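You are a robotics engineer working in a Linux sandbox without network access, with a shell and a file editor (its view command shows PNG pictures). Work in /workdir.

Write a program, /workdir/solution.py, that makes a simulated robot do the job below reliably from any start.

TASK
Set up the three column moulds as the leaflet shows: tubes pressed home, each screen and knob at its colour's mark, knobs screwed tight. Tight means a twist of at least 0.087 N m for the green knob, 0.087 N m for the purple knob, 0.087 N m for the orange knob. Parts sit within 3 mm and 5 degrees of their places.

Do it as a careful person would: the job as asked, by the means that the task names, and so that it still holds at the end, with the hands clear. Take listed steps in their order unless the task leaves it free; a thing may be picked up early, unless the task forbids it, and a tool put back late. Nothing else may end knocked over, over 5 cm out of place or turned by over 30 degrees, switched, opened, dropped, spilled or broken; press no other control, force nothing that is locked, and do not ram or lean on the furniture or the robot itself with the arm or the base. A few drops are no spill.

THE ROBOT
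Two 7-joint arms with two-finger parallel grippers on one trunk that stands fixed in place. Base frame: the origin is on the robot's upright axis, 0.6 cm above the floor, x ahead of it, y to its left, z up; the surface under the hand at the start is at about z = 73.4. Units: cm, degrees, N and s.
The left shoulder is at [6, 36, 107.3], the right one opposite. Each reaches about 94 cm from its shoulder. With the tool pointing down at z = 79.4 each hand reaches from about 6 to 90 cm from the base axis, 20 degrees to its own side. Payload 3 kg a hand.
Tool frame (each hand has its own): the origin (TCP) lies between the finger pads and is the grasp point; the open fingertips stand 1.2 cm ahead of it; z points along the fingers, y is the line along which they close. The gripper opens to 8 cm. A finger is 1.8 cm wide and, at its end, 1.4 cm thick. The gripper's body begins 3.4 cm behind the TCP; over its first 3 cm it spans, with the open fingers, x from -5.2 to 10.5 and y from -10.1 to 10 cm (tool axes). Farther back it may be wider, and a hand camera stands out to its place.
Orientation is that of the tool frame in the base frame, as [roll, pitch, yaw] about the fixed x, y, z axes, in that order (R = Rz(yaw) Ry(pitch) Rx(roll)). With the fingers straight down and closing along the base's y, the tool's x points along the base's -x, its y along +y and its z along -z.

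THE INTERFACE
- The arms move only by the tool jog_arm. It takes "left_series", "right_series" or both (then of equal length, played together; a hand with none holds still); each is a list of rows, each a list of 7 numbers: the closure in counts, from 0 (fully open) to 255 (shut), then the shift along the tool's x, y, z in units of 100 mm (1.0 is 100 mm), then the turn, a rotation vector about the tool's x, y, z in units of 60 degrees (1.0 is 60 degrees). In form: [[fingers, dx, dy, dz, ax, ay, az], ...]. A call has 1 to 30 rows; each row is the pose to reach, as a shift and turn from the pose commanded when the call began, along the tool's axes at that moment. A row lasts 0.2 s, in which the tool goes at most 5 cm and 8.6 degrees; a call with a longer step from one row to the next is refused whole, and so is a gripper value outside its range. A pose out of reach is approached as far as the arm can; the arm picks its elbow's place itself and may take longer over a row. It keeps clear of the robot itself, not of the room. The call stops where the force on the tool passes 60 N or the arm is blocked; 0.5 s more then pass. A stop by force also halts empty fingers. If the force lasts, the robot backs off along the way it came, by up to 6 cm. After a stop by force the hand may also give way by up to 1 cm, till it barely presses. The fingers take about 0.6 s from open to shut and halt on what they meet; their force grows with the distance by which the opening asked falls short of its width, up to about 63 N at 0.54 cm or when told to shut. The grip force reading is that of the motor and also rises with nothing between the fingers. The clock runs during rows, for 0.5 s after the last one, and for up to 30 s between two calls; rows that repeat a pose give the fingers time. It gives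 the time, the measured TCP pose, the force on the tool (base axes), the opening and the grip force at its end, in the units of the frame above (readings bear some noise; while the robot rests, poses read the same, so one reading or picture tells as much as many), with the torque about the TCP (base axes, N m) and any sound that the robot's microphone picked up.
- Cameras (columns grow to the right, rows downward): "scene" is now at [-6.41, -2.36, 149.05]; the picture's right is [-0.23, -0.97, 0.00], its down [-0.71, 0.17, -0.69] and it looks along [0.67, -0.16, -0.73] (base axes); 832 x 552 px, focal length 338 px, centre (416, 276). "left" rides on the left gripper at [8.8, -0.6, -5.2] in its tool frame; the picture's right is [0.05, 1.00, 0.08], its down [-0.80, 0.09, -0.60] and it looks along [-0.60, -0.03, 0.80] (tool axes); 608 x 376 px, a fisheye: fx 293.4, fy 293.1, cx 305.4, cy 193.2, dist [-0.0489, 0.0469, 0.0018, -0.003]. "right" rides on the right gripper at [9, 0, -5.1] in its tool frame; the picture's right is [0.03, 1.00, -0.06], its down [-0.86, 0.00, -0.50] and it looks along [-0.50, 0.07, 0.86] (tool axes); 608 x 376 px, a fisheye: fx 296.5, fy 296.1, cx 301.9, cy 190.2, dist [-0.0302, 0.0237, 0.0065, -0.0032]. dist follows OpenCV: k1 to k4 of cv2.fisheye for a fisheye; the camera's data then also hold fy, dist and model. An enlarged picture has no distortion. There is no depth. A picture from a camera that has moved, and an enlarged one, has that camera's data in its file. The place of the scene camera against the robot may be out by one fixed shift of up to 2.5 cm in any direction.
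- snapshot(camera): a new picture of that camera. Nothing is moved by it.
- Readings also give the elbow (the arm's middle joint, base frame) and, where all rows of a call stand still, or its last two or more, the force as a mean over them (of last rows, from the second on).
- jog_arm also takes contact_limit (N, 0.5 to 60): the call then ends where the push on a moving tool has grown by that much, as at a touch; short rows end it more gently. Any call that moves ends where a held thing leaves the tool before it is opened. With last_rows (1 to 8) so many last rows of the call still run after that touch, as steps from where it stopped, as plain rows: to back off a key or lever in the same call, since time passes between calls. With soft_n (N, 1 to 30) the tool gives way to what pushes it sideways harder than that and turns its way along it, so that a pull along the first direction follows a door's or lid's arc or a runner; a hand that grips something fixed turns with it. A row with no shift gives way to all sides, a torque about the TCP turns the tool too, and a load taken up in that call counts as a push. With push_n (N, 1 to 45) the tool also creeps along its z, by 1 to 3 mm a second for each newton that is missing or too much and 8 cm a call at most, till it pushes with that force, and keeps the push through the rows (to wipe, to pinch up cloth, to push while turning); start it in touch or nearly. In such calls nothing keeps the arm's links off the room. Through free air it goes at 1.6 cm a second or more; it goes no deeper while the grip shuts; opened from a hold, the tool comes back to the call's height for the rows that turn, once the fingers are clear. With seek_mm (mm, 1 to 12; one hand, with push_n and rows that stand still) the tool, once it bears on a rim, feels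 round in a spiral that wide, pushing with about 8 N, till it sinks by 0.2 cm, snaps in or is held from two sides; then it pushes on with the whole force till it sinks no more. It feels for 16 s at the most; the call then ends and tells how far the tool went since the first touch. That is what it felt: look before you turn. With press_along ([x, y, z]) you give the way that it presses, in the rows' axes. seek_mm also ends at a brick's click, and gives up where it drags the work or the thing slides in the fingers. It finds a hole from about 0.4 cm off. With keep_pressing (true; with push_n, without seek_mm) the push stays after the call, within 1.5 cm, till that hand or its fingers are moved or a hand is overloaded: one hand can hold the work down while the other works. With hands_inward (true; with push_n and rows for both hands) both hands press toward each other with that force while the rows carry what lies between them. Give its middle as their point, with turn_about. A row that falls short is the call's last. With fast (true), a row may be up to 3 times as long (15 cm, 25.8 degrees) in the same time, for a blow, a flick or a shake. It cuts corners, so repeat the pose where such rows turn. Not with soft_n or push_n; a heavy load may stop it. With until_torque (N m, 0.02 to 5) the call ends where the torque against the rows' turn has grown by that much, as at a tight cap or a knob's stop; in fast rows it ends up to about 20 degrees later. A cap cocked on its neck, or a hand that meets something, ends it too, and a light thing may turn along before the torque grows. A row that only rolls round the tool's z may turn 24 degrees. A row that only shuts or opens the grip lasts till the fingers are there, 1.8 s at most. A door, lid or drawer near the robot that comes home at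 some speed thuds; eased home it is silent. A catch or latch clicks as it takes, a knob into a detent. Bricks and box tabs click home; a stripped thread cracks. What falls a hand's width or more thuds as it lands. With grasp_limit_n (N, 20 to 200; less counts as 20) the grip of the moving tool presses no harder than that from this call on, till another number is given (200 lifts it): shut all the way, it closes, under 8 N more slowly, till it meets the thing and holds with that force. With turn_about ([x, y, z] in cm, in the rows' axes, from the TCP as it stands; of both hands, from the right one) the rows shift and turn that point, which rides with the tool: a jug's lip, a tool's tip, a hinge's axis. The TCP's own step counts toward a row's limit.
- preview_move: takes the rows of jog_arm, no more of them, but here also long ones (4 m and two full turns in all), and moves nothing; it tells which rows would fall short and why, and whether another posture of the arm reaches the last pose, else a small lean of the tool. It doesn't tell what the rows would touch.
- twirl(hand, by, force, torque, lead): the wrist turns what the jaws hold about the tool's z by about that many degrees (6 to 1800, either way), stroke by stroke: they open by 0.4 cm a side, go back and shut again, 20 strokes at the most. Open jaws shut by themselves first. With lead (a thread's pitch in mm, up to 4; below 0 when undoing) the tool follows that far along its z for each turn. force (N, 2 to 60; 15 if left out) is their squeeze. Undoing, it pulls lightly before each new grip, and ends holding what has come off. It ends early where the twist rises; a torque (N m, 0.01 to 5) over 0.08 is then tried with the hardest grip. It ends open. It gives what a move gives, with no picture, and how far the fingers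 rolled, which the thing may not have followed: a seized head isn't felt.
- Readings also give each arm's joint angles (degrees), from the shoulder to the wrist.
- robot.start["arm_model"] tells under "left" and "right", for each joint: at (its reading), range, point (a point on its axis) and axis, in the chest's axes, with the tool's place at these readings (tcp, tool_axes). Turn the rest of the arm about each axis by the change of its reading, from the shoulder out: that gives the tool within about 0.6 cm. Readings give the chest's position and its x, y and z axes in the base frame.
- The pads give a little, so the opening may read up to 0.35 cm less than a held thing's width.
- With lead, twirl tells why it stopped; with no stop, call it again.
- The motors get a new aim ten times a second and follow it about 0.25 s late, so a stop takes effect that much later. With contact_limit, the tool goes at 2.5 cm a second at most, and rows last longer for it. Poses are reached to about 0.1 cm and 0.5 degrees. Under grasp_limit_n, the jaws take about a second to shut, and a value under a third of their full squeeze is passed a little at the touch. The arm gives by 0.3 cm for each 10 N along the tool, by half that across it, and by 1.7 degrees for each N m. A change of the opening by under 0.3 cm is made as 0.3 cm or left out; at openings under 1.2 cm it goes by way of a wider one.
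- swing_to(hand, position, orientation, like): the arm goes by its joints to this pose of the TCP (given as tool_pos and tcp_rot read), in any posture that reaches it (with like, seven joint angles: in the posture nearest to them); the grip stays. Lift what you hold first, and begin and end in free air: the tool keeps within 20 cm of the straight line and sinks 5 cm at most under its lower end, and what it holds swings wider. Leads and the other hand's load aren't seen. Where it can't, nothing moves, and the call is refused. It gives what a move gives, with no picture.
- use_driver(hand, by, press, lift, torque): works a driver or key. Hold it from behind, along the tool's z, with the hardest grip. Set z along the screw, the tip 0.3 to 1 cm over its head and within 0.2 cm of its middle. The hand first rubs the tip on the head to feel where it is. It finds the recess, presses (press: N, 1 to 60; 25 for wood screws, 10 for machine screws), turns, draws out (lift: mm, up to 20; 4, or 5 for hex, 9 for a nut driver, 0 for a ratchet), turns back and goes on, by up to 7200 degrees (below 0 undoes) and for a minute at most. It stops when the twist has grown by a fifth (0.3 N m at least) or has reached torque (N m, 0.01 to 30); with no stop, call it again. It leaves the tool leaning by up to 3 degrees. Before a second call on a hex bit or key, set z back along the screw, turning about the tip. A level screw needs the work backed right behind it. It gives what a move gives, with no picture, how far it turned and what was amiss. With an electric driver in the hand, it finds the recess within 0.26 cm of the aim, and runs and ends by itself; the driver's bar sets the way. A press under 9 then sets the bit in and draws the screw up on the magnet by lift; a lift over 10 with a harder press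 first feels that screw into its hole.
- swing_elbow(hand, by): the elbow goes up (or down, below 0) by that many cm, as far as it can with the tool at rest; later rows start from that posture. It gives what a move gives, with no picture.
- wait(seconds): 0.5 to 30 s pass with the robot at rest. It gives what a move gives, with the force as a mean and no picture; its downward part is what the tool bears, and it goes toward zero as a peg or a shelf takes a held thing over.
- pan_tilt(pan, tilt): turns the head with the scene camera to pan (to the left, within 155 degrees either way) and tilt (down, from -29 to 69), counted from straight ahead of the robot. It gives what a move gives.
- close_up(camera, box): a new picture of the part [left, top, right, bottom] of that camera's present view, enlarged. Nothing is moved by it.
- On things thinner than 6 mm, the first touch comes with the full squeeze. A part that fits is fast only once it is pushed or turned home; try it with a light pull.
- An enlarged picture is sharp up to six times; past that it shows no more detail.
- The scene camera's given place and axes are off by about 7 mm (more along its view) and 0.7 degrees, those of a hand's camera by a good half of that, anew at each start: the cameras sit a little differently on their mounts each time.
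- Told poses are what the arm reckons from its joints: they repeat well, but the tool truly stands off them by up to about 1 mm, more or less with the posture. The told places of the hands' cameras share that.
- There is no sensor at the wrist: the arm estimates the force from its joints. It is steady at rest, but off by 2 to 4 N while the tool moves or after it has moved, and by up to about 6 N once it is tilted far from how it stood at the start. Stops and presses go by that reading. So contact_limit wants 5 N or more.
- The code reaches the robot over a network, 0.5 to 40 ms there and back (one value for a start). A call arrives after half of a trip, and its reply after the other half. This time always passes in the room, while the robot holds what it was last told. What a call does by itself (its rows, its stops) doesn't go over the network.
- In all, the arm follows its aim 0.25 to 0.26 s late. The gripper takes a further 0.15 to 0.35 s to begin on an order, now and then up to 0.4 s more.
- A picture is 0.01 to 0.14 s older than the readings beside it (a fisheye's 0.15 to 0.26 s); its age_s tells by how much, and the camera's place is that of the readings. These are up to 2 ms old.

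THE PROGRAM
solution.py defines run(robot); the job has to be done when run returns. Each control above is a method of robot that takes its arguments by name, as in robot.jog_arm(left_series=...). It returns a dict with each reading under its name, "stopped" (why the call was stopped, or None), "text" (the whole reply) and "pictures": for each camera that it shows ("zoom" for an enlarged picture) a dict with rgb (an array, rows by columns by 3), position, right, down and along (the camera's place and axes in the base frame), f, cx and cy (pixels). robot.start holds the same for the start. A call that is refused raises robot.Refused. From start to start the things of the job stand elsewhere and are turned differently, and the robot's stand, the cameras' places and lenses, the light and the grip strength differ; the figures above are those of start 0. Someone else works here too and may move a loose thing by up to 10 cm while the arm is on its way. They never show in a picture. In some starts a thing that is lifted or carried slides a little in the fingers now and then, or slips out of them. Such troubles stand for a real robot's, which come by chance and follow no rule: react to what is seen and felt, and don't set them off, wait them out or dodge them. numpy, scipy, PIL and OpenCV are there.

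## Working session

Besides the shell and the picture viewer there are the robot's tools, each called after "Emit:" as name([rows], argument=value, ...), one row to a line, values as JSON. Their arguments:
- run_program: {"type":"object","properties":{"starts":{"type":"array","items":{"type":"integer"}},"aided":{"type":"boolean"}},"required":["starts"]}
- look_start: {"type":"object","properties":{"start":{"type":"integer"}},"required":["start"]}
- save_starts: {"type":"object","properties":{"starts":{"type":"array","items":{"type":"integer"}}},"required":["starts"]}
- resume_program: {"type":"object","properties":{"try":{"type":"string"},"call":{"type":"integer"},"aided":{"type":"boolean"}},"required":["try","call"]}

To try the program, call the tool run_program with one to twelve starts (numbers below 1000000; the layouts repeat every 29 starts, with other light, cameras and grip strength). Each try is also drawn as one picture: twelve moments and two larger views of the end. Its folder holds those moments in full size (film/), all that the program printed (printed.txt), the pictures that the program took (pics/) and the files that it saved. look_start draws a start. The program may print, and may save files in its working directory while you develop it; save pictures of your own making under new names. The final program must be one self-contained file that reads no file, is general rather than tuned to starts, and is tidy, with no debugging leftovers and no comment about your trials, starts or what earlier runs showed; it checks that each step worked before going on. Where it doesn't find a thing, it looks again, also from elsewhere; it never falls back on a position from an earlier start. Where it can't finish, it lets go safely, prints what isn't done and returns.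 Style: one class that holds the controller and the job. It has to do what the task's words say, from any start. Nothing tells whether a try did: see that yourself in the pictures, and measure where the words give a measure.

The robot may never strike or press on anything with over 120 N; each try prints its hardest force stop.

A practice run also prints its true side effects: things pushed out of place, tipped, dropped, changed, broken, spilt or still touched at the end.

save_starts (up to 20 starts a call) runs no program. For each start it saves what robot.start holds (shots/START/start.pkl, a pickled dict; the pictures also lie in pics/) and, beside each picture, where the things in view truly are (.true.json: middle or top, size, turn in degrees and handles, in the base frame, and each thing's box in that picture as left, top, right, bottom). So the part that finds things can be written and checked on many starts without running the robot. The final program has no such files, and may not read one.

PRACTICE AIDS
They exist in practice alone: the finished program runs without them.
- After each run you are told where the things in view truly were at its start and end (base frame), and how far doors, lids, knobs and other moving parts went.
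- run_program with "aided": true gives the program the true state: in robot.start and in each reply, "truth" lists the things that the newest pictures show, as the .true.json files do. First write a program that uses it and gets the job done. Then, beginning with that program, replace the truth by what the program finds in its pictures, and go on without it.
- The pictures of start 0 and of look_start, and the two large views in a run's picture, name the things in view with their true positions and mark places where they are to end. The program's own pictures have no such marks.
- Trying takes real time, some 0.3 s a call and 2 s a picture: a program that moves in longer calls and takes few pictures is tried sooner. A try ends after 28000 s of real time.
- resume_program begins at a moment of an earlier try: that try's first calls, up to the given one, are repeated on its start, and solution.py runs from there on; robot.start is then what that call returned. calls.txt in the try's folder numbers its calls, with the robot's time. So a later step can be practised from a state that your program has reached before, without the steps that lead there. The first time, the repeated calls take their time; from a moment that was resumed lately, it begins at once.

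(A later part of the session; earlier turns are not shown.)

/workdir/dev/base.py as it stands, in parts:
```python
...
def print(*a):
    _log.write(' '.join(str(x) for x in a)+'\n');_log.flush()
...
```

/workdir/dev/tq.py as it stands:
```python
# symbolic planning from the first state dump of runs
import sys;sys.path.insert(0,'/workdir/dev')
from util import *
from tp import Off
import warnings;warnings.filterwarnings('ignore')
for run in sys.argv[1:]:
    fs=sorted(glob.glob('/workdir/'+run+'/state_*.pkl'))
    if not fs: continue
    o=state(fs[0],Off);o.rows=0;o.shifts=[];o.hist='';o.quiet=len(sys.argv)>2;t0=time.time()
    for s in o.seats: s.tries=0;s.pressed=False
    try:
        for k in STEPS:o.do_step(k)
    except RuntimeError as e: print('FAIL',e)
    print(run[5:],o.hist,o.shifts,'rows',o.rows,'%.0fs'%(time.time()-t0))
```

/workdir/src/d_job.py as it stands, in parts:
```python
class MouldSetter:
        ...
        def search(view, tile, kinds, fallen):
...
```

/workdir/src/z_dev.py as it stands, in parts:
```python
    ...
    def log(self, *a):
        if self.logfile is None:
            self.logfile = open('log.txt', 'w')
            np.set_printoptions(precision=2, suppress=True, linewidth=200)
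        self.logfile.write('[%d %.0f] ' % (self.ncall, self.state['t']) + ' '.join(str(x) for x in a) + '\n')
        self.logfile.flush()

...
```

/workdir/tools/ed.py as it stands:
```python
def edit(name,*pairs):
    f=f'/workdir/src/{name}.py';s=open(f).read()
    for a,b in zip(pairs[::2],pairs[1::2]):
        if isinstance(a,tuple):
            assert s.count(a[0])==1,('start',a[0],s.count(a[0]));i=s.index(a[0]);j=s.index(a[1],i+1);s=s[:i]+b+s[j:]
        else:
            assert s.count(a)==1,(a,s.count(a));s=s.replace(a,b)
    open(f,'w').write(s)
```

Emit:
run_program(starts=[1,6,7,11,15,3,4,5,9,12,16,18])

```text
start 1: the program ran to its end; ended at 1675 s after 1101 calls; force stops 0; side effects: none; picture: runs/017_start1/film.png
truly, at the start (base frame, cm): end cup middle [62.9, 4.6, 75.0], turned -106.0 degrees; green screen middle [79.5, -43.7, 81.5], turned -117.0 degrees; centring guide middle [67.4, -26.6, 74.7], turned -63.0 degrees; end cup middle [85.0, -32.3, 75.0], turned -96.0 degrees; purple screen middle [75.0, -52.9, 81.5], turned -85.0 degrees; centring guide middle [74.4, -39.2, 74.7], turned -81.0 degrees; end cup middle [74.5, 4.4, 75.0], turned -90.0 degrees; orange screen middle [95.2, -41.7, 81.5], turned -39.0 degrees; centring guide middle [81.8, 5.1, 74.7], turned -86.0 degrees; clear tube middle [62.9, 19.6, 79.2], turned -73.0 degrees; green knob middle [66.0, -18.7, 75.0], turned -113.0 degrees; clear tube middle [65.3, 13.7, 79.2], turned -98.0 degrees; purple knob middle [63.0, -10.9, 75.0], turned -69.0 degrees; clear tube middle [81.6, 14.9, 79.2], turned -124.0 degrees; orange knob middle [71.6, -6.7, 75.0], turned -129.0 degrees; cross divider middle [66.2, 60.7, 76.2], turned -87.0 degrees
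truly, at the end (base frame, cm): end cup middle [82.8, -23.9, 76.5], turned -159.0 degrees; green screen middle [81.8, -5.2, 83.5], turned 4.0 degrees; centring guide middle [82.3, -14.5, 86.6], turned -82.0 degrees; end cup middle [82.3, -14.6, 76.5], turned 32.0 degrees; purple screen middle [82.3, -14.5, 83.5], turned 114.0 degrees; centring guide middle [82.7, -23.9, 86.6], turned -80.0 degrees; end cup middle [81.9, -5.2, 76.5], turned -116.0 degrees; orange screen middle [82.7, -23.9, 83.5], turned -163.0 degrees; centring guide middle [81.8, -5.2, 86.6], turned -179.0 degrees; clear tube middle [82.3, -14.6, 81.2], turned -174.0 degrees; green knob middle [81.8, -5.2, 91.4], turned 107.0 degrees; clear tube middle [82.8, -23.9, 81.2], turned -170.0 degrees; purple knob middle [82.3, -14.5, 91.4], turned -162.0 degrees; clear tube middle [81.9, -5.2, 81.2], turned 158.0 degrees; orange knob middle [82.7, -23.9, 91.4], turned 146.0 degrees
The orange knob is tight, with a twist of about 0.13 N m.
The purple knob is tight, with a twist of about 0.22 N m.
The green knob is tight, with a twist of about 0.12 N m.
All three moulds are set up.

start 6: the program ran to its end; ended at 1550 s after 1038 calls; force stops 0; side effects: none; picture: runs/017_start6/film.png
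truly, at the start (base frame, cm): end cup middle [63.2, 7.3, 75.9], turned -114.0 degrees; green screen middle [70.6, -49.9, 82.3], turned -66.0 degrees; centring guide middle [66.9, -18.7, 75.6], turned -76.0 degrees; end cup middle [72.6, 7.0, 75.9], turned -68.0 degrees; purple screen middle [84.1, -51.2, 82.3], turned -109.0 degrees; centring guide middle [67.0, -28.5, 75.6], turned -97.0 degrees; end cup middle [80.5, 4.9, 75.9], turned -84.0 degrees; orange screen middle [61.6, -49.3, 82.3], turned -101.0 degrees; centring guide middle [81.0, -40.3, 75.6], turned -83.0 degrees; clear tube middle [74.4, 25.4, 80.0], turned -84.0 degrees; green knob middle [62.1, -24.0, 75.8], turned -116.0 degrees; clear tube middle [60.3, 15.5, 80.0], turned -101.0 degrees; purple knob middle [65.4, -40.4, 75.8], turned -88.0 degrees; clear tube middle [93.5, 10.8, 80.0], turned -76.0 degrees; orange knob middle [77.9, -34.0, 75.8], turned -63.0 degrees; leaflet middle [101.4, -19.1, 88.8], turned -94.0 degrees
truly, at the end (base frame, cm): end cup middle [81.6, -14.0, 77.4], turned 157.0 degrees; green screen middle [81.4, -4.7, 84.3], turned 132.0 degrees; centring guide middle [81.6, -23.3, 87.4], turned -82.0 degrees; end cup middle [81.7, -23.3, 77.4], turned -75.0 degrees; purple screen middle [81.5, -14.0, 84.3], turned 133.0 degrees; centring guide middle [81.5, -14.0, 87.4], turned -94.0 degrees; end cup middle [81.4, -4.8, 77.4], turned -92.0 degrees; orange screen middle [81.6, -23.3, 84.3], turned 149.0 degrees; centring guide middle [81.4, -4.7, 87.4], turned -107.0 degrees; clear tube middle [81.4, -4.8, 82.0], turned -129.0 degrees; green knob middle [81.4, -4.7, 92.2], turned -55.0 degrees; clear tube middle [81.7, -23.3, 82.0], turned -149.0 degrees; purple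 knob middle [81.5, -14.0, 92.2], turned 26.0 degrees; clear tube middle [81.6, -14.0, 82.0], turned 154.0 degrees; orange knob middle [81.6, -23.3, 92.2], turned 27.0 degrees
The orange knob is tight, with a twist of about 0.22 N m.
The purple knob is tight, with a twist of about 0.26 N m.
The green knob is tight, with a twist of about 0.18 N m.
All three moulds are set up.

start 7: the program ran to its end; ended at 1620 s after 1048 calls; force stops 0; side effects: cm tube2 on the floor; picture: runs/017_start7/film.png
truly, at the start (base frame, cm): end cup middle [59.1, -6.7, 75.6], turned -139.0 degrees; green screen middle [76.7, 6.9, 82.4], turned -108.0 degrees; centring guide middle [55.4, -42.7, 75.3], turned -109.0 degrees; end cup middle [71.0, -7.2, 75.6], turned -86.0 degrees; purple screen middle [61.1, 12.1, 82.4], turned -98.0 degrees; centring guide middle [86.0, -39.3, 75.3], turned -94.0 degrees; end cup middle [64.4, -47.8, 75.6], turned -63.0 degrees; orange screen middle [86.8, -48.4, 82.4], turned -67.0 degrees; centring guide middle [58.2, -17.7, 75.3], turned -98.0 degrees; clear tube middle [50.4, -57.8, 80.0], turned -82.0 degrees; green knob middle [56.1, -33.5, 75.5], turned -87.0 degrees; clear tube middle [68.2, -58.7, 80.0], turned -90.0 degrees; purple knob middle [82.8, -5.8, 75.5], turned -125.0 degrees; clear tube middle [86.0, 2.9, 80.0], turned -108.0 degrees; orange knob middle [62.0, -31.7, 75.5], turned -49.0 degrees; cross divider middle [71.8, 50.9, 76.8], turned -97.0 degrees
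truly, at the end (base frame, cm): end cup middle [77.1, -16.3, 77.1], turned 74.0 degrees; green screen middle [77.0, -16.3, 84.5], turned -27.0 degrees; centring guide middle [55.4, -42.7, 75.3], turned -109.0 degrees; end cup middle [74.7, -35.9, 77.1], turned 75.0 degrees; purple screen middle [57.3, -2.9, 82.4], turned -84.0 degrees; centring guide middle [74.6, -36.0, 87.8], turned -23.0 degrees; end cup middle [75.9, -26.2, 77.1], turned -14.0 degrees; orange screen middle [74.6, -36.0, 84.5], turned 69.0 degrees; centring guide middle [77.0, -16.3, 87.8], turned 127.0 degrees; clear tube middle [74.7, -35.9, 82.1], turned 157.0 degrees; green knob middle [77.0, -16.3, 92.9], turned 32.0 degrees; clear tube middle [77.1, -16.3, 82.1], turned 174.0 degrees; purple knob middle [63.2, -7.7, 75.5], turned -128.0 degrees; clear tube middle [45.7, 22.1, 2.8], turned 146.0 degrees; orange knob middle [74.6, -36.0, 92.9], turned 47.0 degrees
Looking again: the tube slipped out of the fingers.
Looking again: the tube is not where it was seen.
Looking again: the tube is not where it was seen.
Looking again: the tube is not where it was seen.
Looking again: there is no clear way to take a tube.
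Looking again: there is no clear way to take a tube.
Looking again: the tube is not where it was seen.
Looking again: there is no clear way to take a tube.
Looking again: there is no clear way to take a tube.
Looking again: there is no clear way to take a tube.
The orange knob is tight, with a twist of about 0.15 N m.
The green knob is tight, with a twist of about 0.17 N m.
Not done: the purple mould lacks its tube, screen, guide, knob.

start 11: the program ran to its end; ended at 1174 s after 735 calls; force stops 0; side effects: none; picture: runs/017_start11/film.png
truly, at the start (base frame, cm): end cup middle [61.9, -1.4, 75.0], turned -67.0 degrees; green screen middle [57.1, -52.8, 81.9], turned -84.0 degrees; centring guide middle [59.7, -25.6, 74.7], turned -57.0 degrees; end cup middle [70.5, -44.1, 75.0], turned -118.0 degrees; purple screen middle [88.2, -48.5, 81.9], turned -104.0 degrees; centring guide middle [74.1, 2.4, 74.7], turned -63.0 degrees; end cup middle [80.4, -39.3, 75.0], turned -127.0 degrees; orange screen middle [72.3, -51.0, 81.9], turned -132.0 degrees; centring guide middle [61.8, -14.3, 74.7], turned -126.0 degrees; clear tube middle [62.2, 14.9, 79.4], turned -56.0 degrees; green knob middle [69.7, -31.3, 75.0], turned -70.0 degrees; clear tube middle [73.3, 11.0, 79.4], turned -77.0 degrees; purple knob middle [70.9, -14.9, 75.0], turned -71.0 degrees; clear tube middle [91.5, 11.6, 79.4], turned -99.0 degrees; orange knob middle [88.5, -3.6, 75.0], turned -125.0 degrees; cross divider middle [65.8, 57.8, 76.3], turned -90.0 degrees
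truly, at the end (base frame, cm): end cup middle [79.3, -18.1, 76.6], turned -92.0 degrees; green screen middle [79.3, -8.2, 83.9], turned -149.0 degrees; centring guide middle [79.3, -18.0, 87.2], turned -67.0 degrees; end cup middle [79.3, -8.3, 76.6], turned -60.0 degrees; purple screen middle [79.3, -18.0, 83.9], turned -152.0 degrees; centring guide middle [79.3, -8.2, 87.2], turned -121.0 degrees; end cup middle [79.4, -27.9, 76.6], turned -72.0 degrees; orange screen middle [79.4, -27.9, 83.9], turned 143.0 degrees; centring guide middle [79.4, -27.9, 87.2], turned -152.0 degrees; clear tube middle [79.3, -8.3, 81.5], turned -74.0 degrees; green knob middle [79.3, -8.2, 92.3], turned -144.0 degrees; clear tube middle [79.3, -18.1, 81.5], turned -114.0 degrees; purple knob middle [79.3, -18.0, 92.3], turned -123.0 degrees; clear tube middle [79.4, -27.9, 81.5], turned -130.0 degrees; orange knob middle [79.4, -27.9, 92.3], turned -125.0 degrees
The orange knob is tight, with a twist of about 0.27 N m.
The green knob is tight, with a twist of about 0.22 N m.
The purple knob is tight, with a twist of about 0.20 N m.
All three moulds are set up.

start 15: the program ran to its end; ended at 1294 s after 819 calls; force stops 0; side effects: none; picture: runs/017_start15/film.png
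truly, at the start (base frame, cm): end cup middle [63.9, 5.6, 76.1], turned -68.0 degrees; green screen middle [66.9, -55.6, 82.6], turned -95.0 degrees; centring guide middle [57.4, -30.0, 75.8], turned -122.0 degrees; end cup middle [74.8, 1.5, 76.1], turned -103.0 degrees; purple screen middle [89.6, -41.2, 82.6], turned -140.0 degrees; centring guide middle [86.8, 2.5, 75.8], turned -145.0 degrees; end cup middle [70.2, -44.5, 76.1], turned -68.0 degrees; orange screen middle [60.6, -52.1, 82.6], turned -123.0 degrees; centring guide middle [82.1, -41.5, 75.8], turned -83.0 degrees; clear tube middle [63.2, 18.6, 80.2], turned -92.0 degrees; green knob middle [66.9, -21.4, 76.0], turned -91.0 degrees; clear tube middle [71.8, 22.5, 80.2], turned -128.0 degrees; purple knob middle [56.0, -22.8, 76.0], turned -119.0 degrees; clear tube middle [81.4, 19.2, 80.2], turned -90.0 degrees; orange knob middle [63.2, -17.0, 76.0], turned -90.0 degrees
truly, at the end (base frame, cm): end cup middle [78.7, -8.5, 77.6], turned -76.0 degrees; green screen middle [78.8, -8.4, 84.5], turned 96.0 degrees; centring guide middle [78.4, -17.7, 87.7], turned 22.0 degrees; end cup middle [78.4, -17.8, 77.6], turned -25.0 degrees; purple screen middle [78.5, -17.7, 84.5], turned 45.0 degrees; centring guide middle [78.8, -8.4, 87.7], turned 2.0 degrees; end cup middle [78.1, -27.2, 77.6], turned 77.0 degrees; orange screen middle [78.1, -27.1, 84.5], turned -125.0 degrees; centring guide middle [78.1, -27.1, 87.7], turned 78.0 degrees; clear tube middle [78.7, -8.5, 82.2], turned -111.0 degrees; green knob middle [78.8, -8.4, 92.5], turned -129.0 degrees; clear tube middle [78.4, -17.8, 82.2], turned -54.0 degrees; purple knob middle [78.5, -17.7, 92.5], turned 136.0 degrees; clear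 tube middle [78.1, -27.2, 82.2], turned -33.0 degrees; orange knob middle [78.1, -27.1, 92.5], turned -16.0 degrees
Looking again: the guide is not where it was seen.
The purple knob is tight, with a twist of about 0.19 N m.
The green knob is tight, with a twist of about 0.18 N m.
The orange knob is tight, with a twist of about 0.22 N m.
All three moulds are set up.

start 3: the program ran to its end; ended at 1310 s after 862 calls; force stops 0; side effects: none; picture: runs/017_start3/film.png
truly, at the start (base frame, cm): end cup middle [59.3, 8.0, 75.3], turned -56.0 degrees; green screen middle [57.7, -46.3, 81.9], turned -63.0 degrees; centring guide middle [60.3, -33.3, 75.0], turned -91.0 degrees; end cup middle [76.4, 6.7, 75.3], turned -82.0 degrees; purple screen middle [77.3, -51.9, 81.9], turned -127.0 degrees; centring guide middle [67.6, -33.6, 75.0], turned -70.0 degrees; end cup middle [83.2, 0.4, 75.3], turned -81.0 degrees; orange screen middle [68.5, -55.1, 81.9], turned -120.0 degrees; centring guide middle [84.4, -38.2, 75.0], turned -56.0 degrees; clear tube middle [65.6, 22.9, 79.5], turned -91.0 degrees; green knob middle [61.8, -17.2, 75.3], turned -118.0 degrees; clear tube middle [76.5, 17.9, 79.5], turned -75.0 degrees; purple knob middle [69.3, -19.6, 75.3], turned -118.0 degrees; clear tube middle [85.7, 18.6, 79.5], turned -79.0 degrees; orange knob middle [67.1, -23.3, 75.3], turned -80.0 degrees
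truly, at the end (base frame, cm): end cup middle [78.6, -27.9, 76.8], turned 39.0 degrees; green screen middle [79.5, -9.0, 83.8], turned -169.0 degrees; centring guide middle [78.9, -18.5, 87.0], turned -123.0 degrees; end cup middle [79.5, -9.1, 76.8], turned -135.0 degrees; purple screen middle [78.9, -18.5, 83.8], turned 98.0 degrees; centring guide middle [78.5, -27.8, 87.0], turned 102.0 degrees; end cup middle [79.0, -18.5, 76.8], turned 111.0 degrees; orange screen middle [78.5, -27.8, 83.8], turned 112.0 degrees; centring guide middle [79.5, -9.0, 87.0], turned -136.0 degrees; clear tube middle [79.5, -9.1, 81.5], turned -159.0 degrees; green knob middle [79.5, -9.0, 91.9], turned -17.0 degrees; clear tube middle [78.6, -27.9, 81.5], turned 33.0 degrees; purple knob middle [78.9, -18.5, 91.9], turned 1.0 degrees; clear tube middle [79.0, -18.5, 81.5], turned -168.0 degrees; orange knob middle [78.5, -27.8, 91.9], turned 22.0 degrees
Looking again: the cup is not where it was seen.
Looking again: the tube did not stay where it was put.
The orange knob is tight, with a twist of about 0.16 N m.
The green knob is tight, with a twist of about 0.20 N m.
The purple knob is tight, with a twist of about 0.18 N m.
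All three moulds are set up.

start 4: the program ran to its end; ended at 1432 s after 951 calls; force stops 0; side effects: none; picture: runs/017_start4/film.png
truly, at the start (base frame, cm): end cup middle [60.0, 3.4, 75.7], turned -42.0 degrees; green screen middle [72.4, 25.5, 82.7], turned -86.0 degrees; centring guide middle [61.5, -35.7, 75.4], turned -114.0 degrees; end cup middle [65.5, 12.4, 75.7], turned -53.0 degrees; purple screen middle [70.8, -41.2, 82.7], turned -69.0 degrees; centring guide middle [69.1, -33.2, 75.4], turned -103.0 degrees; end cup middle [79.0, 9.1, 75.7], turned -72.0 degrees; orange screen middle [89.9, -34.8, 82.7], turned -58.0 degrees; centring guide middle [79.7, -34.5, 75.4], turned -59.0 degrees; clear tube middle [72.3, -52.1, 80.2], turned -86.0 degrees; green knob middle [61.7, -20.5, 75.6], turned -45.0 degrees; clear tube middle [59.6, 23.4, 80.2], turned -96.0 degrees; purple knob middle [66.7, -3.1, 75.6], turned -62.0 degrees; clear tube middle [88.1, 18.8, 80.2], turned -57.0 degrees; orange knob middle [55.7, -7.5, 75.6], turned -78.0 degrees
truly, at the end (base frame, cm): end cup middle [80.4, -13.0, 77.3], turned 83.0 degrees; green screen middle [80.1, -2.8, 84.8], turned -118.0 degrees; centring guide middle [80.5, -12.9, 88.2], turned 33.0 degrees; end cup middle [80.7, -23.1, 77.3], turned 148.0 degrees; purple screen middle [80.4, -12.9, 84.8], turned 31.0 degrees; centring guide middle [80.8, -23.0, 88.2], turned 137.0 degrees; end cup middle [80.0, -2.9, 77.3], turned 8.0 degrees; orange screen middle [80.8, -23.0, 84.8], turned 24.0 degrees; centring guide middle [80.0, -2.9, 88.2], turned 31.0 degrees; clear tube middle [80.4, -13.0, 82.3], turned 100.0 degrees; green knob middle [80.1, -2.8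, 93.4], turned -19.0 degrees; clear tube middle [80.7, -23.1, 82.3], turned 92.0 degrees; purple knob middle [80.4, -12.9, 93.4], turned 26.0 degrees; clear tube middle [80.0, -2.9, 82.3], turned 31.0 degrees; orange knob middle [80.8, -23.0, 93.4], turned -3.0 degrees; cross divider middle [64.4, 62.3, 76.9], turned -88.0 degrees
The orange knob is tight, with a twist of about 0.31 N m.
The purple knob is tight, with a twist of about 0.23 N m.
The green knob is tight, with a twist of about 0.22 N m.
All three moulds are set up.

start 5: the program ran to its end; ended at 1267 s after 785 calls; force stops 0; side effects: none; picture: runs/017_start5/film.png
truly, at the start (base frame, cm): end cup middle [76.1, -33.0, 75.8], turned -76.0 degrees; green screen middle [62.4, -43.5, 83.0], turned -77.0 degrees; centring guide middle [64.0, -32.0, 75.5], turned -80.0 degrees; end cup middle [71.9, 13.2, 75.8], turned -118.0 degrees; purple screen middle [91.9, -37.0, 83.0], turned -45.0 degrees; centring guide middle [80.6, 15.0, 75.5], turned -110.0 degrees; end cup middle [60.8, 8.7, 75.8], turned -80.0 degrees; orange screen middle [71.1, -43.6, 83.0], turned -59.0 degrees; centring guide middle [82.4, -39.3, 75.5], turned -85.0 degrees; clear tube middle [56.3, 22.3, 80.4], turned -65.0 degrees; green knob middle [70.5, -6.3, 75.7], turned -102.0 degrees; clear tube middle [65.0, 23.7, 80.4], turned -62.0 degrees; purple knob middle [69.4, -21.9, 75.7], turned -113.0 degrees; clear tube middle [75.0, 24.0, 80.4], turned -105.0 degrees; orange knob middle [70.0, 1.1, 75.7], turned -107.0 degrees
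truly, at the end (base frame, cm): end cup middle [80.0, -20.3, 77.5], turned -153.0 degrees; green screen middle [62.4, -43.5, 83.0], turned -77.0 degrees; centring guide middle [79.3, -9.9, 88.7], turned -84.0 degrees; end cup middle [71.9, 13.2, 75.8], turned -118.0 degrees; purple screen middle [79.3, -9.9, 85.2], turned -5.0 degrees; centring guide middle [60.1, -24.4, 75.5], turned -126.0 degrees; end cup middle [79.3, -9.9, 77.5], turned 143.0 degrees; orange screen middle [80.0, -20.2, 85.2], turned -89.0 degrees; centring guide middle [80.0, -20.2, 88.7], turned -147.0 degrees; clear tube middle [79.3, -9.9, 82.6], turned 140.0 degrees; green knob middle [70.5, -6.3, 75.7], turned -102.0 degrees; clear tube middle [62.4, -14.6, 80.4], turned -92.0 degrees; purple knob middle [79.3, -9.9, 94.1], turned -166.0 degrees; clear tube middle [80.0, -20.3, 82.6], turned 142.0 degrees; orange knob middle [80.0, -20.2, 94.1], turned 42.0 degrees; cross divider middle [61.2, 64.9, 76.9], turned -86.0 degrees
Looking again: the cup is not where it was seen.
Looking again: the cup is not where it was seen.
Looking again: the cup is not where it was seen.
Looking again: the cup is not where it was seen.
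Looking again: the cup is not where it was seen.
Looking again: the cup is not where it was seen.
Looking again: the guide is not where it was seen.
Looking again: the cup is not where it was seen.
Looking again: the cup is not where it was seen.
Looking again: the cup is not where it was seen.
Looking again: the cup is not where it was seen.
Looking again: the cup is not where it was seen.
Looking again: the cup is not where it was seen.
Looking again: there is no clear way to take a cup.
Looking again: there is no clear way to take a cup.
The orange knob is tight, with a twist of about 0.19 N m.
The purple knob is tight, with a twist of about 0.18 N m.
Not done: the green mould lacks its cup, tube, screen, guide, knob.

start 9: the program ran to its end; ended at 1412 s after 905 calls; force stops 0; side effects: none; picture: runs/017_start9/film.png
truly, at the start (base frame, cm): end cup middle [62.0, -38.8, 74.7], turned -108.0 degrees; green screen middle [72.9, -55.2, 81.7], turned -115.0 degrees; centring guide middle [59.0, -27.3, 74.4], turned -107.0 degrees; end cup middle [71.9, -46.0, 74.7], turned -94.0 degrees; purple screen middle [87.0, -52.7, 81.7], turned -95.0 degrees; centring guide middle [81.1, -41.5, 74.4], turned -127.0 degrees; end cup middle [67.5, -9.7, 74.7], turned -98.0 degrees; orange screen middle [63.6, -57.1, 81.7], turned -45.0 degrees; centring guide middle [82.6, 3.9, 74.4], turned -86.0 degrees; clear tube middle [61.4, 13.0, 79.2], turned -147.0 degrees; green knob middle [65.4, -0.4, 74.7], turned -86.0 degrees; clear tube middle [76.9, 20.0, 79.2], turned -91.0 degrees; purple knob middle [74.3, 5.2, 74.7], turned -125.0 degrees; clear tube middle [82.4, 15.7, 79.2], turned -82.0 degrees; orange knob middle [59.6, -19.5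, 74.7], turned -108.0 degrees; cross divider middle [68.7, 58.5, 76.0], turned -92.0 degrees
truly, at the end (base frame, cm): end cup middle [79.6, -27.8, 76.3], turned 105.0 degrees; green screen middle [80.2, -7.6, 83.8], turned -84.0 degrees; centring guide middle [79.9, -17.7, 87.2], turned -168.0 degrees; end cup middle [80.1, -7.7, 76.3], turned -122.0 degrees; purple screen middle [79.9, -17.7, 83.8], turned 97.0 degrees; centring guide middle [79.6, -27.7, 87.2], turned 57.0 degrees; end cup middle [79.9, -17.8, 76.3], turned 171.0 degrees; orange screen middle [79.6, -27.7, 83.8], turned 131.0 degrees; centring guide middle [80.1, -7.7, 87.2], turned -167.0 degrees; clear tube middle [79.9, -17.8, 81.3], turned 105.0 degrees; green knob middle [80.2, -7.6, 92.3], turned -156.0 degrees; clear tube middle [80.1, -7.7, 81.3], turned 143.0 degrees; purple knob middle [79.9, -17.7, 92.3], turned -74.0 degrees; clear tube middle [79.6, -27.8, 81.3], turned 88.0 degrees; orange knob middle [79.6, -27.7, 92.3], turned -30.0 degrees
The orange knob is tight, with a twist of about 0.24 N m.
The green knob is tight, with a twist of about 0.27 N m.
The purple knob is tight, with a twist of about 0.21 N m.
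All three moulds are set up.

start 12: the program ran to its end; ended at 1430 s after 926 calls; force stops 0; side effects: none; picture: runs/017_start12/film.png
truly, at the start (base frame, cm): end cup middle [58.7, 4.9, 75.4], turned -63.0 degrees; green screen middle [81.3, 16.8, 81.8], turned -115.0 degrees; centring guide middle [62.2, -30.7, 75.1], turned -88.0 degrees; end cup middle [68.0, 7.0, 75.4], turned -67.0 degrees; purple screen middle [71.8, 20.5, 81.8], turned -81.0 degrees; centring guide middle [72.3, -38.5, 75.1], turned -39.0 degrees; end cup middle [77.3, 6.7, 75.4], turned -89.0 degrees; orange screen middle [58.3, 22.4, 81.8], turned -104.0 degrees; centring guide middle [81.7, -35.5, 75.1], turned -119.0 degrees; clear tube middle [64.4, -44.8, 79.5], turned -93.0 degrees; green knob middle [68.2, -4.4, 75.4], turned -104.0 degrees; clear tube middle [89.0, -40.6, 79.5], turned -89.0 degrees; purple knob middle [63.1, -18.0, 75.4], turned -67.0 degrees; clear tube middle [77.2, -47.4, 79.5], turned -105.0 degrees; orange knob middle [68.0, -13.0, 75.4], turned -108.0 degrees
truly, at the end (base frame, cm): end cup middle [81.0, -23.5, 76.9], turned 179.0 degrees; green screen middle [80.5, -4.9, 83.8], turned -137.0 degrees; centring guide middle [80.8, -14.2, 86.9], turned -102.0 degrees; end cup middle [80.8, -14.3, 76.9], turned -138.0 degrees; purple screen middle [80.8, -14.2, 83.8], turned 21.0 degrees; centring guide middle [81.0, -23.4, 86.9], turned -122.0 degrees; end cup middle [80.5, -5.1, 76.9], turned -100.0 degrees; orange screen middle [81.1, -23.4, 83.8], turned -54.0 degrees; centring guide middle [80.5, -5.0, 86.9], turned -133.0 degrees; clear tube middle [80.8, -14.3, 81.5], turned -125.0 degrees; green knob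 middle [80.5, -4.9, 91.6], turned -112.0 degrees; clear tube middle [80.5, -5.1, 81.5], turned -133.0 degrees; purple knob middle [80.8, -14.2, 91.6], turned 27.0 degrees; clear tube middle [81.0, -23.5, 81.5], turned 170.0 degrees; orange knob middle [81.1, -23.4, 91.6], turned -28.0 degrees; cross divider middle [65.7, 61.3, 76.8], turned -89.0 degrees
The orange knob is tight, with a twist of about 0.22 N m.
The purple knob is tight, with a twist of about 0.17 N m.
The green knob is tight, with a twist of about 0.21 N m.
All three moulds are set up.

start 16: the program ran to its end; ended at 1525 s after 1007 calls; force stops 0; side effects: none; picture: runs/017_start16/film.png
truly, at the start (base frame, cm): end cup middle [61.3, 7.7, 74.3], turned -80.0 degrees; green screen middle [80.7, -50.3, 81.3], turned -82.0 degrees; centring guide middle [69.4, 9.7, 74.0], turned -92.0 degrees; end cup middle [68.6, -29.6, 74.3], turned -101.0 degrees; purple screen middle [61.4, -50.6, 81.3], turned -102.0 degrees; centring guide middle [86.0, 15.1, 74.0], turned -110.0 degrees; end cup middle [61.7, -40.8, 74.3], turned -74.0 degrees; orange screen middle [77.4, -43.4, 81.3], turned -53.0 degrees; centring guide middle [77.6, -35.3, 74.0], turned -92.0 degrees; clear tube middle [57.8, 19.3, 78.8], turned -101.0 degrees; green knob middle [59.3, -14.0, 74.3], turned -101.0 degrees; clear tube middle [69.3, 19.8, 78.8], turned -73.0 degrees; purple knob middle [60.6, -8.8, 74.3], turned -86.0 degrees; clear tube middle [87.4, 24.8, 78.8], turned -76.0 degrees; orange knob middle [67.0, -18.3, 74.3], turned -98.0 degrees
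truly, at the end (base frame, cm): end cup middle [80.3, -23.0, 75.9], turned 30.0 degrees; green screen middle [79.0, -2.7, 83.5], turned -95.0 degrees; centring guide middle [80.3, -23.1, 86.8], turned 49.0 degrees; end cup middle [79.6, -12.8, 75.9], turned -108.0 degrees; purple screen middle [79.6, -12.7, 83.5], turned 163.0 degrees; centring guide middle [79.0, -2.7, 86.8], turned -66.0 degrees; end cup middle [79.0, -2.8, 75.9], turned -31.0 degrees; orange screen middle [80.3, -23.1, 83.5], turned 15.0 degrees; centring guide middle [79.7, -12.7, 86.8], turned -120.0 degrees; clear tube middle [79.6, -12.8, 80.9], turned -143.0 degrees; green knob middle [79.0, -2.7, 92.0], turned -101.0 degrees; clear tube middle [80.3, -23.0, 80.9], turned 50.0 degrees; purple knob middle [79.6, -12.7, 92.0], turned -176.0 degrees; clear tube middle [79.0, -2.8, 80.9], turned -43.0 degrees; orange knob middle [80.3, -23.1, 92.0], turned -33.0 degrees; cross divider middle [61.2, 62.0, 75.6], turned -86.0 degrees
The purple knob is tight, with a twist of about 0.22 N m.
Looking again: the knob is not where it was seen.
The orange knob is tight, with a twist of about 0.09 N m.
The green knob is tight, with a twist of about 0.14 N m.
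All three moulds are set up.

start 18: the program ran to its end; ended at 2863 s after 1953 calls; force stops 0; side effects: none; picture: runs/017_start18/film.png
truly, at the start (base frame, cm): end cup middle [63.9, -1.5, 74.6], turned -90.0 degrees; green screen middle [79.8, -50.3, 81.8], turned -113.0 degrees; centring guide middle [76.1, 6.7, 74.3], turned -134.0 degrees; end cup middle [64.8, 10.8, 74.6], turned -68.0 degrees; purple screen middle [56.8, -48.9, 81.8], turned -53.0 degrees; centring guide middle [77.5, -38.0, 74.3], turned -79.0 degrees; end cup middle [62.2, -33.3, 74.6], turned -117.0 degrees; orange screen middle [94.0, -49.8, 81.8], turned -78.0 degrees; centring guide middle [90.2, -34.0, 74.3], turned -114.0 degrees; clear tube middle [60.4, 20.5, 79.2], turned -122.0 degrees; green knob middle [58.3, -13.0, 74.5], turned -59.0 degrees; clear tube middle [73.0, 17.1, 79.2], turned -89.0 degrees; purple knob middle [68.5, -11.8, 74.5], turned -111.0 degrees; clear tube middle [83.0, 19.6, 79.2], turned -76.0 degrees; orange knob middle [66.2, -23.5, 74.5], turned -64.0 degrees
truly, at the end (base frame, cm): end cup middle [79.9, -25.9, 76.2], turned -160.0 degrees; green screen middle [79.6, -5.1, 84.0], turned 9.0 degrees; centring guide middle [79.6, -5.1, 87.5], turned 89.0 degrees; end cup middle [79.7, -5.1, 76.2], turned 131.0 degrees; purple screen middle [79.7, -15.5, 84.0], turned -81.0 degrees; centring guide middle [80.0, -25.8, 87.5], turned -134.0 degrees; end cup middle [79.7, -15.6, 76.2], turned 112.0 degrees; orange screen middle [80.0, -25.9, 84.0], turned -123.0 degrees; centring guide middle [79.7, -15.5, 87.5], turned 6.0 degrees; clear tube middle [79.9, -25.9, 81.4], turned -179.0 degrees; green knob middle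 [79.6, -5.1, 92.8], turned -170.0 degrees; clear tube middle [79.7, -5.1, 81.4], turned 134.0 degrees; purple knob middle [79.7, -15.5, 92.8], turned 2.0 degrees; clear tube middle [79.7, -15.6, 81.4], turned 118.0 degrees; orange knob middle [80.0, -25.9, 92.8], turned 25.0 degrees
Looking again: the orange knob did not get tight.
Looking again: the orange knob did not get tight.
The orange knob is tight, with a twist of about 0.09 N m.
The purple knob is tight, with a twist of about 0.15 N m.
The green knob is tight, with a twist of about 0.15 N m.
All three moulds are set up.
```

```bash
cd /workdir
python3 tools/sum.py 017 5 2>/dev/null | cut -c1-200; for s in 1 16 18; do echo == $s; grep -E "TWIST|stroke" runs/017_start$s/log.txt | cut -c1-80; done
```

```text
== 017_start1 [1096 1665] c0 c12 c18 t0 t6 tL25 s6 s12 s35* s6 g0 g6 gL12* g12 k0 k6 k12 | All three moulds are set up.
   [327 531] in hand sup 0.50 vis 0.91 d [ 0.29 -0.03 -0.22] turn [ 0.15 0.91 -0.03]
== 017_start3 [857 1299] c0 c0 c12 c25 t18 tL0* t0 tL12* t0 s0 s0 s6 g0 g0 g0 k0 k0 k6 | All three moulds are set up.
   [46 75] examine cup sup 0.04 vis 1.00 d [ 0.23 -0.06 0. ] turn [-0. 0. 0.]
   [46 75] SETBACK the cup is not where it was seen
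   [164 259] lowered 1.12 [59.15, -2.83, 84.77] F [1.2, -0.2, 0.2] gap 4.6 q [20, 38, 18, 101, -16, 45, -6]
   [168 263] examine tube sup 0.32 vis 1.00 d [ 0.05 0.08 -0. ] turn [ 0. -0. 0.]
   [168 263] SETBACK the tube did not stay where it was put
== 017_start4 [946 1422] c0 c0 cL18 t0 t6 tL18 s6 s18 sL18 g0 g0 g12 k0 k0 k12 | All three moulds are set up.
== 017_start5 [780 1256] c0 c0 cL6 cL6 cL6 cL6 cL6 cL6 tL0* tL0* gL18* cL6 c6 cL6 c6 cL6 c6 gL18* k0* t0 t0 s0 s25 g0 g0 k0 k0 | Not done: the green mould lacks its cup, tube, screen, guide
   [89 142] examine cup sup 0.56 vis 1.00 d [ 0.05 -0.27 -0.01] turn [-0. -0. -0.]
   [89 142] SETBACK the cup is not where it was seen
   [104 165] examine cup sup 0.45 vis 1.00 d [-0.07 -0.14 -0.01] turn [0. 0. 0.]
   [104 165] SETBACK the cup is not where it was seen
   [119 186] examine cup sup 0.47 vis 1.00 d [-0.07 -0.11 -0.01] turn [0. 0. 0.]
== 017_start6 [1033 1540] c6 c6 cL6* c12 t0 tL25 tL45* t0 s0 s6 s12 g0 g0 g12 k0 k6 k12 | All three moulds are set up.
   [195 299] examine tube sup 0.57 vis 0.87 d [ 0.13 -0.07 0. ] turn [-0. 0. 0.] seat [ 0.13 -0.07 2.1 ]
== 017_start7 [1043 1609] c0 c0 c0 k12* t0 t0 tL25* t0 s12* tL45* t56* s0* tL45* s0* tL40* g6* s0 s12 g0 g0 k0 k0 | Not done: the purple mould lacks its tube, screen, guide, kn
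   [127 199] in hand sup 0.58 vis 0.68 d [ 0.07 -0.16 -0.13] turn [ 0.75 -0.07 0. ]
   [212 326] > stopped in row 1 (right hand): the held thing left the tool; the commanded pose is now the measured one
   [212 326] SETBACK the tube slipped out of the fingers
   [213 328] > heard: thud, thud
   [216 334] examine tube sup 0.03 vis 0.82 d [-0.02 -0.04 -0. ] turn [ 0. -0. 0.] seat [-0.02 -0.04 2.1 ]
== 017_start9 [900 1400] c0 c0 c6 t0 tL25 tL0* t0 s0 s6 s12 g0 g0 gL18* g6 k0 k6 k6 | All three moulds are set up.
== 017_start11 [730 1162] k40* c0 c0 c6 t0 t12 tL30* t0 s0 s6 s12 g0 g0 g0 k0 k6 k6 | All three moulds are set up.
   [119 197] lowered 0.51 [79.46, -8.17, 78.61] F [-1.1, 0.2, -0.9] gap 5.62 q [21, 63, -1, 64, 3, 48, -17]
   [254 405] in hand sup 0.83 vis 0.83 d [-0.09 -0.06 0.14] turn [ 0.04 -2.03 -0.02]
== 017_start12 [921 1420] c0 c0 c18 t0 t0 t12 s0 s25 sL25 g0 g0 g6 k0 k0 k6 | All three moulds are set up.
== 017_start15 [814 1282] gL30* c0 c0 c0 t0 tL0* t0 tL0* t0 s0 s6 s18 g0 g0 g0 g0 k0 k0 k0 | All three moulds are set up.
   [335 544] examine guide sup 0.14 vis 1.00 d [ 0.13 -0.03 0. ] turn [ 0. -0. -0.]
   [335 544] SETBACK the guide is not where it was seen
== 017_start16 [1002 1516] c0 c0 c6 t0 t18 tL12 s0 s6 s12 g0 g0 gL18 k0 k0 k0 k6 | All three moulds are set up.
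   [177 265] lowered 0.32 [78.97, -2.98, 85.55] F [0.4, -0.2, 1.7] gap 4.99 q [22, 64, 11, 52, -8, 53, -13]
   [447 699] examine knob sup 0.15 vis 1.00 d [-0.09 0.11 0. ] turn [ 0. -0. -0.]
   [447 699] SETBACK the knob is not where it was seen
   [452 708] examine knob sup 0.19 vis 0.98 d [ 0.89 -0.47 0. ] turn [-0. -0. 0.] seat [ 0.89 -0.47 18.25]
   [453 708] examine knob sup 0.21 vis 1.00 d [ 0.02 -0.05 0.4 ] turn [10.36 10.08 0. ] seat [ 0.02 -0.05 19.44]
== 017_start18 [1948 2853] c0 c0 c6 g25* t0 t25 tL0* t0 s0 s12 s30* s0 g0 g0 gL0* g6 k0 k0 k6 | All three moulds are set up.
   [216 329] examine tube sup 0.59 vis 1.00 d [0.05 0.04 0.01] turn [0. 0. 0.]
   [329 500] mouth screen sup 0.77 vis 0.40 d [-0.23 -0.1 -0. ] turn [-0. -0. -0.] seat [-0.1 -0.15 2.05]
   [744 1092] SETBACK the orange knob did not get tight
   [749 1102] examine knob sup 0.30 vis 0.97 d [ 0.01 -0.76 -0. ] turn [-0. 0. 0.] seat [ 0.01 -0.76 18.25]
   [750 1102] examine knob sup 0.15 vis 1.00 d [-0.01 -0.15 -0.05] turn [-3.77 0.67 0. ] seat [-0.01 -0.15 18.97]
== 1
[351 567] stroke right 270 [-0. -0. -1.]
[459 741] TWIST 0.132 push 31 top 20.14 sank 0.01
[494 787] TWIST 0.112 push 31 top 20.15 sank -0.01
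[528 832] TWIST 0.128 push 31 top 20.15 sank 0.00
[550 865] stroke right 270 [-0. -0. -1.]
[660 1041] TWIST 0.224 push 31 top 20.15 sank 0.00
[682 1073] stroke right 90 [ 0.11  0.18 -0.98]
[954 1484] TWIST 0.088 push 31 top 20.16 sank -0.03
[1026 1576] TWIST 0.106 push 31 top 20.14 sank 0.02
[1096 1665] TWIST 0.124 push 31 top 20.14 sank 0.00
== 16
[336 522] stroke right 270 [-0. -0. -1.]
[442 689] TWIST 0.216 push 31 top 20.06 sank 0.02
[483 745] stroke right 270 [-0. -0. -1.]
[589 913] TWIST 0.118 push 26 top 20.08 sank 0.00
[623 957] TWIST 0.062 push 26 top 20.08 sank 0.00
[657 1002] TWIST 0.043 push 26 top 20.07 sank 0.01
[691 1045] TWIST 0.093 push 26 top 20.07 sank 0.00
[711 1075] stroke right 105 [ 0.02  0.1  -0.99]
[941 1439] TWIST 0.153 push 26 top 20.09 sank 0.00
[1002 1516] TWIST 0.143 push 26 top 20.08 sank 0.01
== 18
[422 645] stroke right 270 [-0. -0. -1.]
[535 821] TWIST 0.123 push 26 top 20.08 sank 0.00
[570 866] TWIST 0.054 push 26 top 20.07 sank 0.01
[605 911] TWIST 0.035 push 26 top 20.08 sank -0.01
[638 955] TWIST 0.020 push 26 top 20.08 sank 0.00
[673 1000] TWIST 0.007 push 26 top 20.07 sank 0.01
[708 1046] TWIST 0.040 push 26 top 20.07 sank 0.00
[743 1091] TWIST 0.010 push 26 top 20.08 sank -0.01
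[760 1102] stroke right 270 [-0. -0. -1.]
[865 1282] TWIST 0.036 push 26 top 20.08 sank -0.01
[900 1328] TWIST 0.033 push 26 top 20.08 sank 0.00
[931 1369] TWIST 0.089 push 26 top 20.07 sank 0.01
[964 1412] TWIST 0.040 push 26 top 20.07 sank 0.00
[996 1454] TWIST 0.052 push 26 top 20.08 sank -0.02
[1029 1498] TWIST 0.044 push 26 top 20.06 sank 0.03
[1062 1541] TWIST 0.035 push 26 top 20.07 sank -0.01
[1079 1552] stroke right 270 [-0. -0. -1.]
[1181 1729] TWIST 0.028 push 26 top 20.07 sank 0.03
[1213 1771] TWIST 0.050 push 26 top 20.10 sank -0.04
[1248 1817] TWIST 0.080 push 26 top 20.07 sank 0.04
[1283 1862] TWIST 0.082 push 26 top 20.08 sank -0.02
[1316 1906] TWIST 0.088 push 26 top 20.08 sank 0.01
[1338 1939] stroke right 270 [-0. -0. -1.]
[1446 2111] TWIST 0.146 push 26 top 20.08 sank 0.02
[1481 2155] TWIST 0.154 push 26 top 20.10 sank -0.02
[1502 2186] stroke right 120 [ 0.01  0.1  -0.99]
[1713 2539] TWIST 0.107 push 26 top 20.09 sank -0.01
[1772 2619] TWIST 0.106 push 26 top 20.12 sank -0.03
[1830 2696] TWIST 0.122 push 26 top 20.07 sank 0.05
[1889 2775] TWIST 0.084 push 26 top 20.10 sank -0.03
[1948 2853] TWIST 0.151 push 26 top 20.08 sank 0.02
```

```bash
cd /workdir && cat > tools/mz.py <<'E'
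import sys,re,glob,numpy as np
for f in sorted(glob.glob(f'/workdir/runs/{sys.argv[1]}_start*/log.txt'),key=lambda f:int(re.search(r'start(\d+)',f)[1])):
    K=[]
    for l in open(f):
        if 'stroke' in l: K.append({})
        m=re.search(r'(regrip|still \d+|turned \d+) .* M \[(.*?)\]',l)
        if m: K[-1].setdefault(m[1],[]).append(float(m[2].split(',')[2]))
    for k in K:
        if 'turned 15' not in k: continue
        b=k['turned 15'];b=np.mean(b[:int(.8*len(b))])
        print(f.split('/')[-2][9:],'base %.2f'%b,' '.join('%s %.2f±%.2f'%(n[0]+n[-2:],np.mean(v)-b,np.std(v)/len(v)**.5) for n,v in k.items() if n!='turned 15'))
E
python3 tools/mz.py 017
```

```text
1 base -0.01 rip -0.01±0.01 s36 -0.08±0.00 t36 0.11±0.02 s31 0.02±0.02 t31 0.13±0.01
1 base -0.02 rip 0.05±0.01 s31 0.11±0.03 t31 0.22±0.01
1 base 0.02 rip -0.00±0.01 s31 0.04±0.01 t31 0.11±0.01
3 base 0.05 rip -0.03±0.02 s36 0.07±0.04 t36 0.16±0.01 s45 0.08±0.02 t45 0.16±0.02
3 base 0.06 rip -0.01±0.02 s36 -0.06±0.05 t36 0.17±0.02 s45 0.00±0.01 t45 0.20±0.01
3 base 0.07 rip -0.01±0.03 s36 0.09±0.06 t36 0.16±0.02 s45 0.00±0.01 t45 0.18±0.02
4 base 0.06 rip -0.02±0.04 s36 -0.14±0.07 t36 0.17±0.02 s45 0.05±0.06 t45 0.31±0.03
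4 base 0.02 rip -0.02±0.02 s36 -0.02±0.08 t36 0.16±0.02 s45 -0.07±0.04 t45 0.23±0.03
4 base -0.02 rip 0.02±0.02 s36 0.02±0.03 t36 0.22±0.03
5 base -0.04 rip 0.00±0.02 s36 0.04±0.01 t36 0.19±0.02
5 base -0.02 rip -0.01±0.03 s36 0.02±0.07 t36 0.18±0.01
6 base 0.12 rip -0.04±0.02 s36 -0.12±0.01 t36 0.15±0.02 s45 0.05±0.01 t45 0.22±0.02
6 base 0.06 rip 0.03±0.03 s36 0.13±0.01 t36 0.16±0.01 s45 0.03±0.00 t45 0.26±0.01
6 base 0.09 rip 0.01±0.01 s36 0.02±0.02 t36 0.18±0.01
7 base 0.13 rip -0.04±0.01 s36 0.14±0.00 t36 0.19±0.02 s31 0.08±0.00 t31 0.11±0.04 s26 -0.06±0.05 t26 0.15±0.02
7 base 0.09 rip 0.04±0.02 s26 0.05±0.02 t26 0.17±0.01
9 base 0.08 rip -0.01±0.02 s36 0.10±0.00 t36 0.20±0.02 s45 0.00±0.02 t45 0.24±0.04
9 base 0.08 rip -0.05±0.01 s36 -0.07±0.07 t36 0.16±0.04 s45 -0.06±0.04 t45 0.28±0.02
9 base 0.08 rip 0.01±0.03 s36 0.04±0.02 t36 0.15±0.02 s45 0.09±0.04 t45 0.21±0.03
11 base 0.09 rip -0.05±0.03 s36 0.07±0.01 t36 0.27±0.03
11 base 0.09 rip 0.02±0.03 s36 -0.01±0.02 t36 0.22±0.02
11 base 0.11 rip -0.04±0.02 s36 0.02±0.01 t36 0.20±0.02
12 base -0.07 rip 0.04±0.01 s36 0.04±0.07 t36 0.17±0.02 s45 0.07±0.04 t45 0.22±0.02
12 base -0.05 rip 0.01±0.02 s36 0.07±0.01 t36 0.12±0.02 s45 0.02±0.01 t45 0.17±0.02
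12 base -0.10 rip -0.01±0.02 s36 0.05±0.02 t36 0.21±0.01
15 base -0.03 rip -0.02±0.01 s36 0.05±0.01 t36 0.19±0.02
15 base -0.06 rip 0.01±0.03 s36 0.05±0.06 t36 0.18±0.02
15 base -0.00 rip -0.03±0.02 s36 -0.00±0.04 t36 0.17±0.03 s45 0.11±0.04 t45 0.22±0.02
16 base -0.06 rip -0.00±0.02 s36 -0.04±0.00 t36 0.21±0.04 s31 -0.09±0.00 t31 0.22±0.02
16 base -0.02 rip -0.01±0.01 s31 0.01±0.00 t31 0.12±0.03 s26 0.01±0.02 t26 0.07±0.01
16 base -0.07 rip -0.01±0.01 s26 0.03±0.02 t26 0.15±0.01
18 base -0.14 rip -0.03±0.02 s36 -0.05±0.00 t36 0.13±0.03 s31 -0.04±0.00 t31 0.12±0.04 s26 0.00±0.03 t26 0.03±0.01
18 base -0.16 rip -0.01±0.02 s26 0.02±0.02 t26 0.05±0.01
18 base -0.12 rip -0.04±0.02 s26 -0.04±0.02 t26 0.07±0.01
18 base -0.19 rip 0.04±0.02 s26 0.07±0.01 t26 0.15±0.02
18 base -0.18 rip -0.01±0.01 s26 0.02±0.02 t26 0.11±0.01
```

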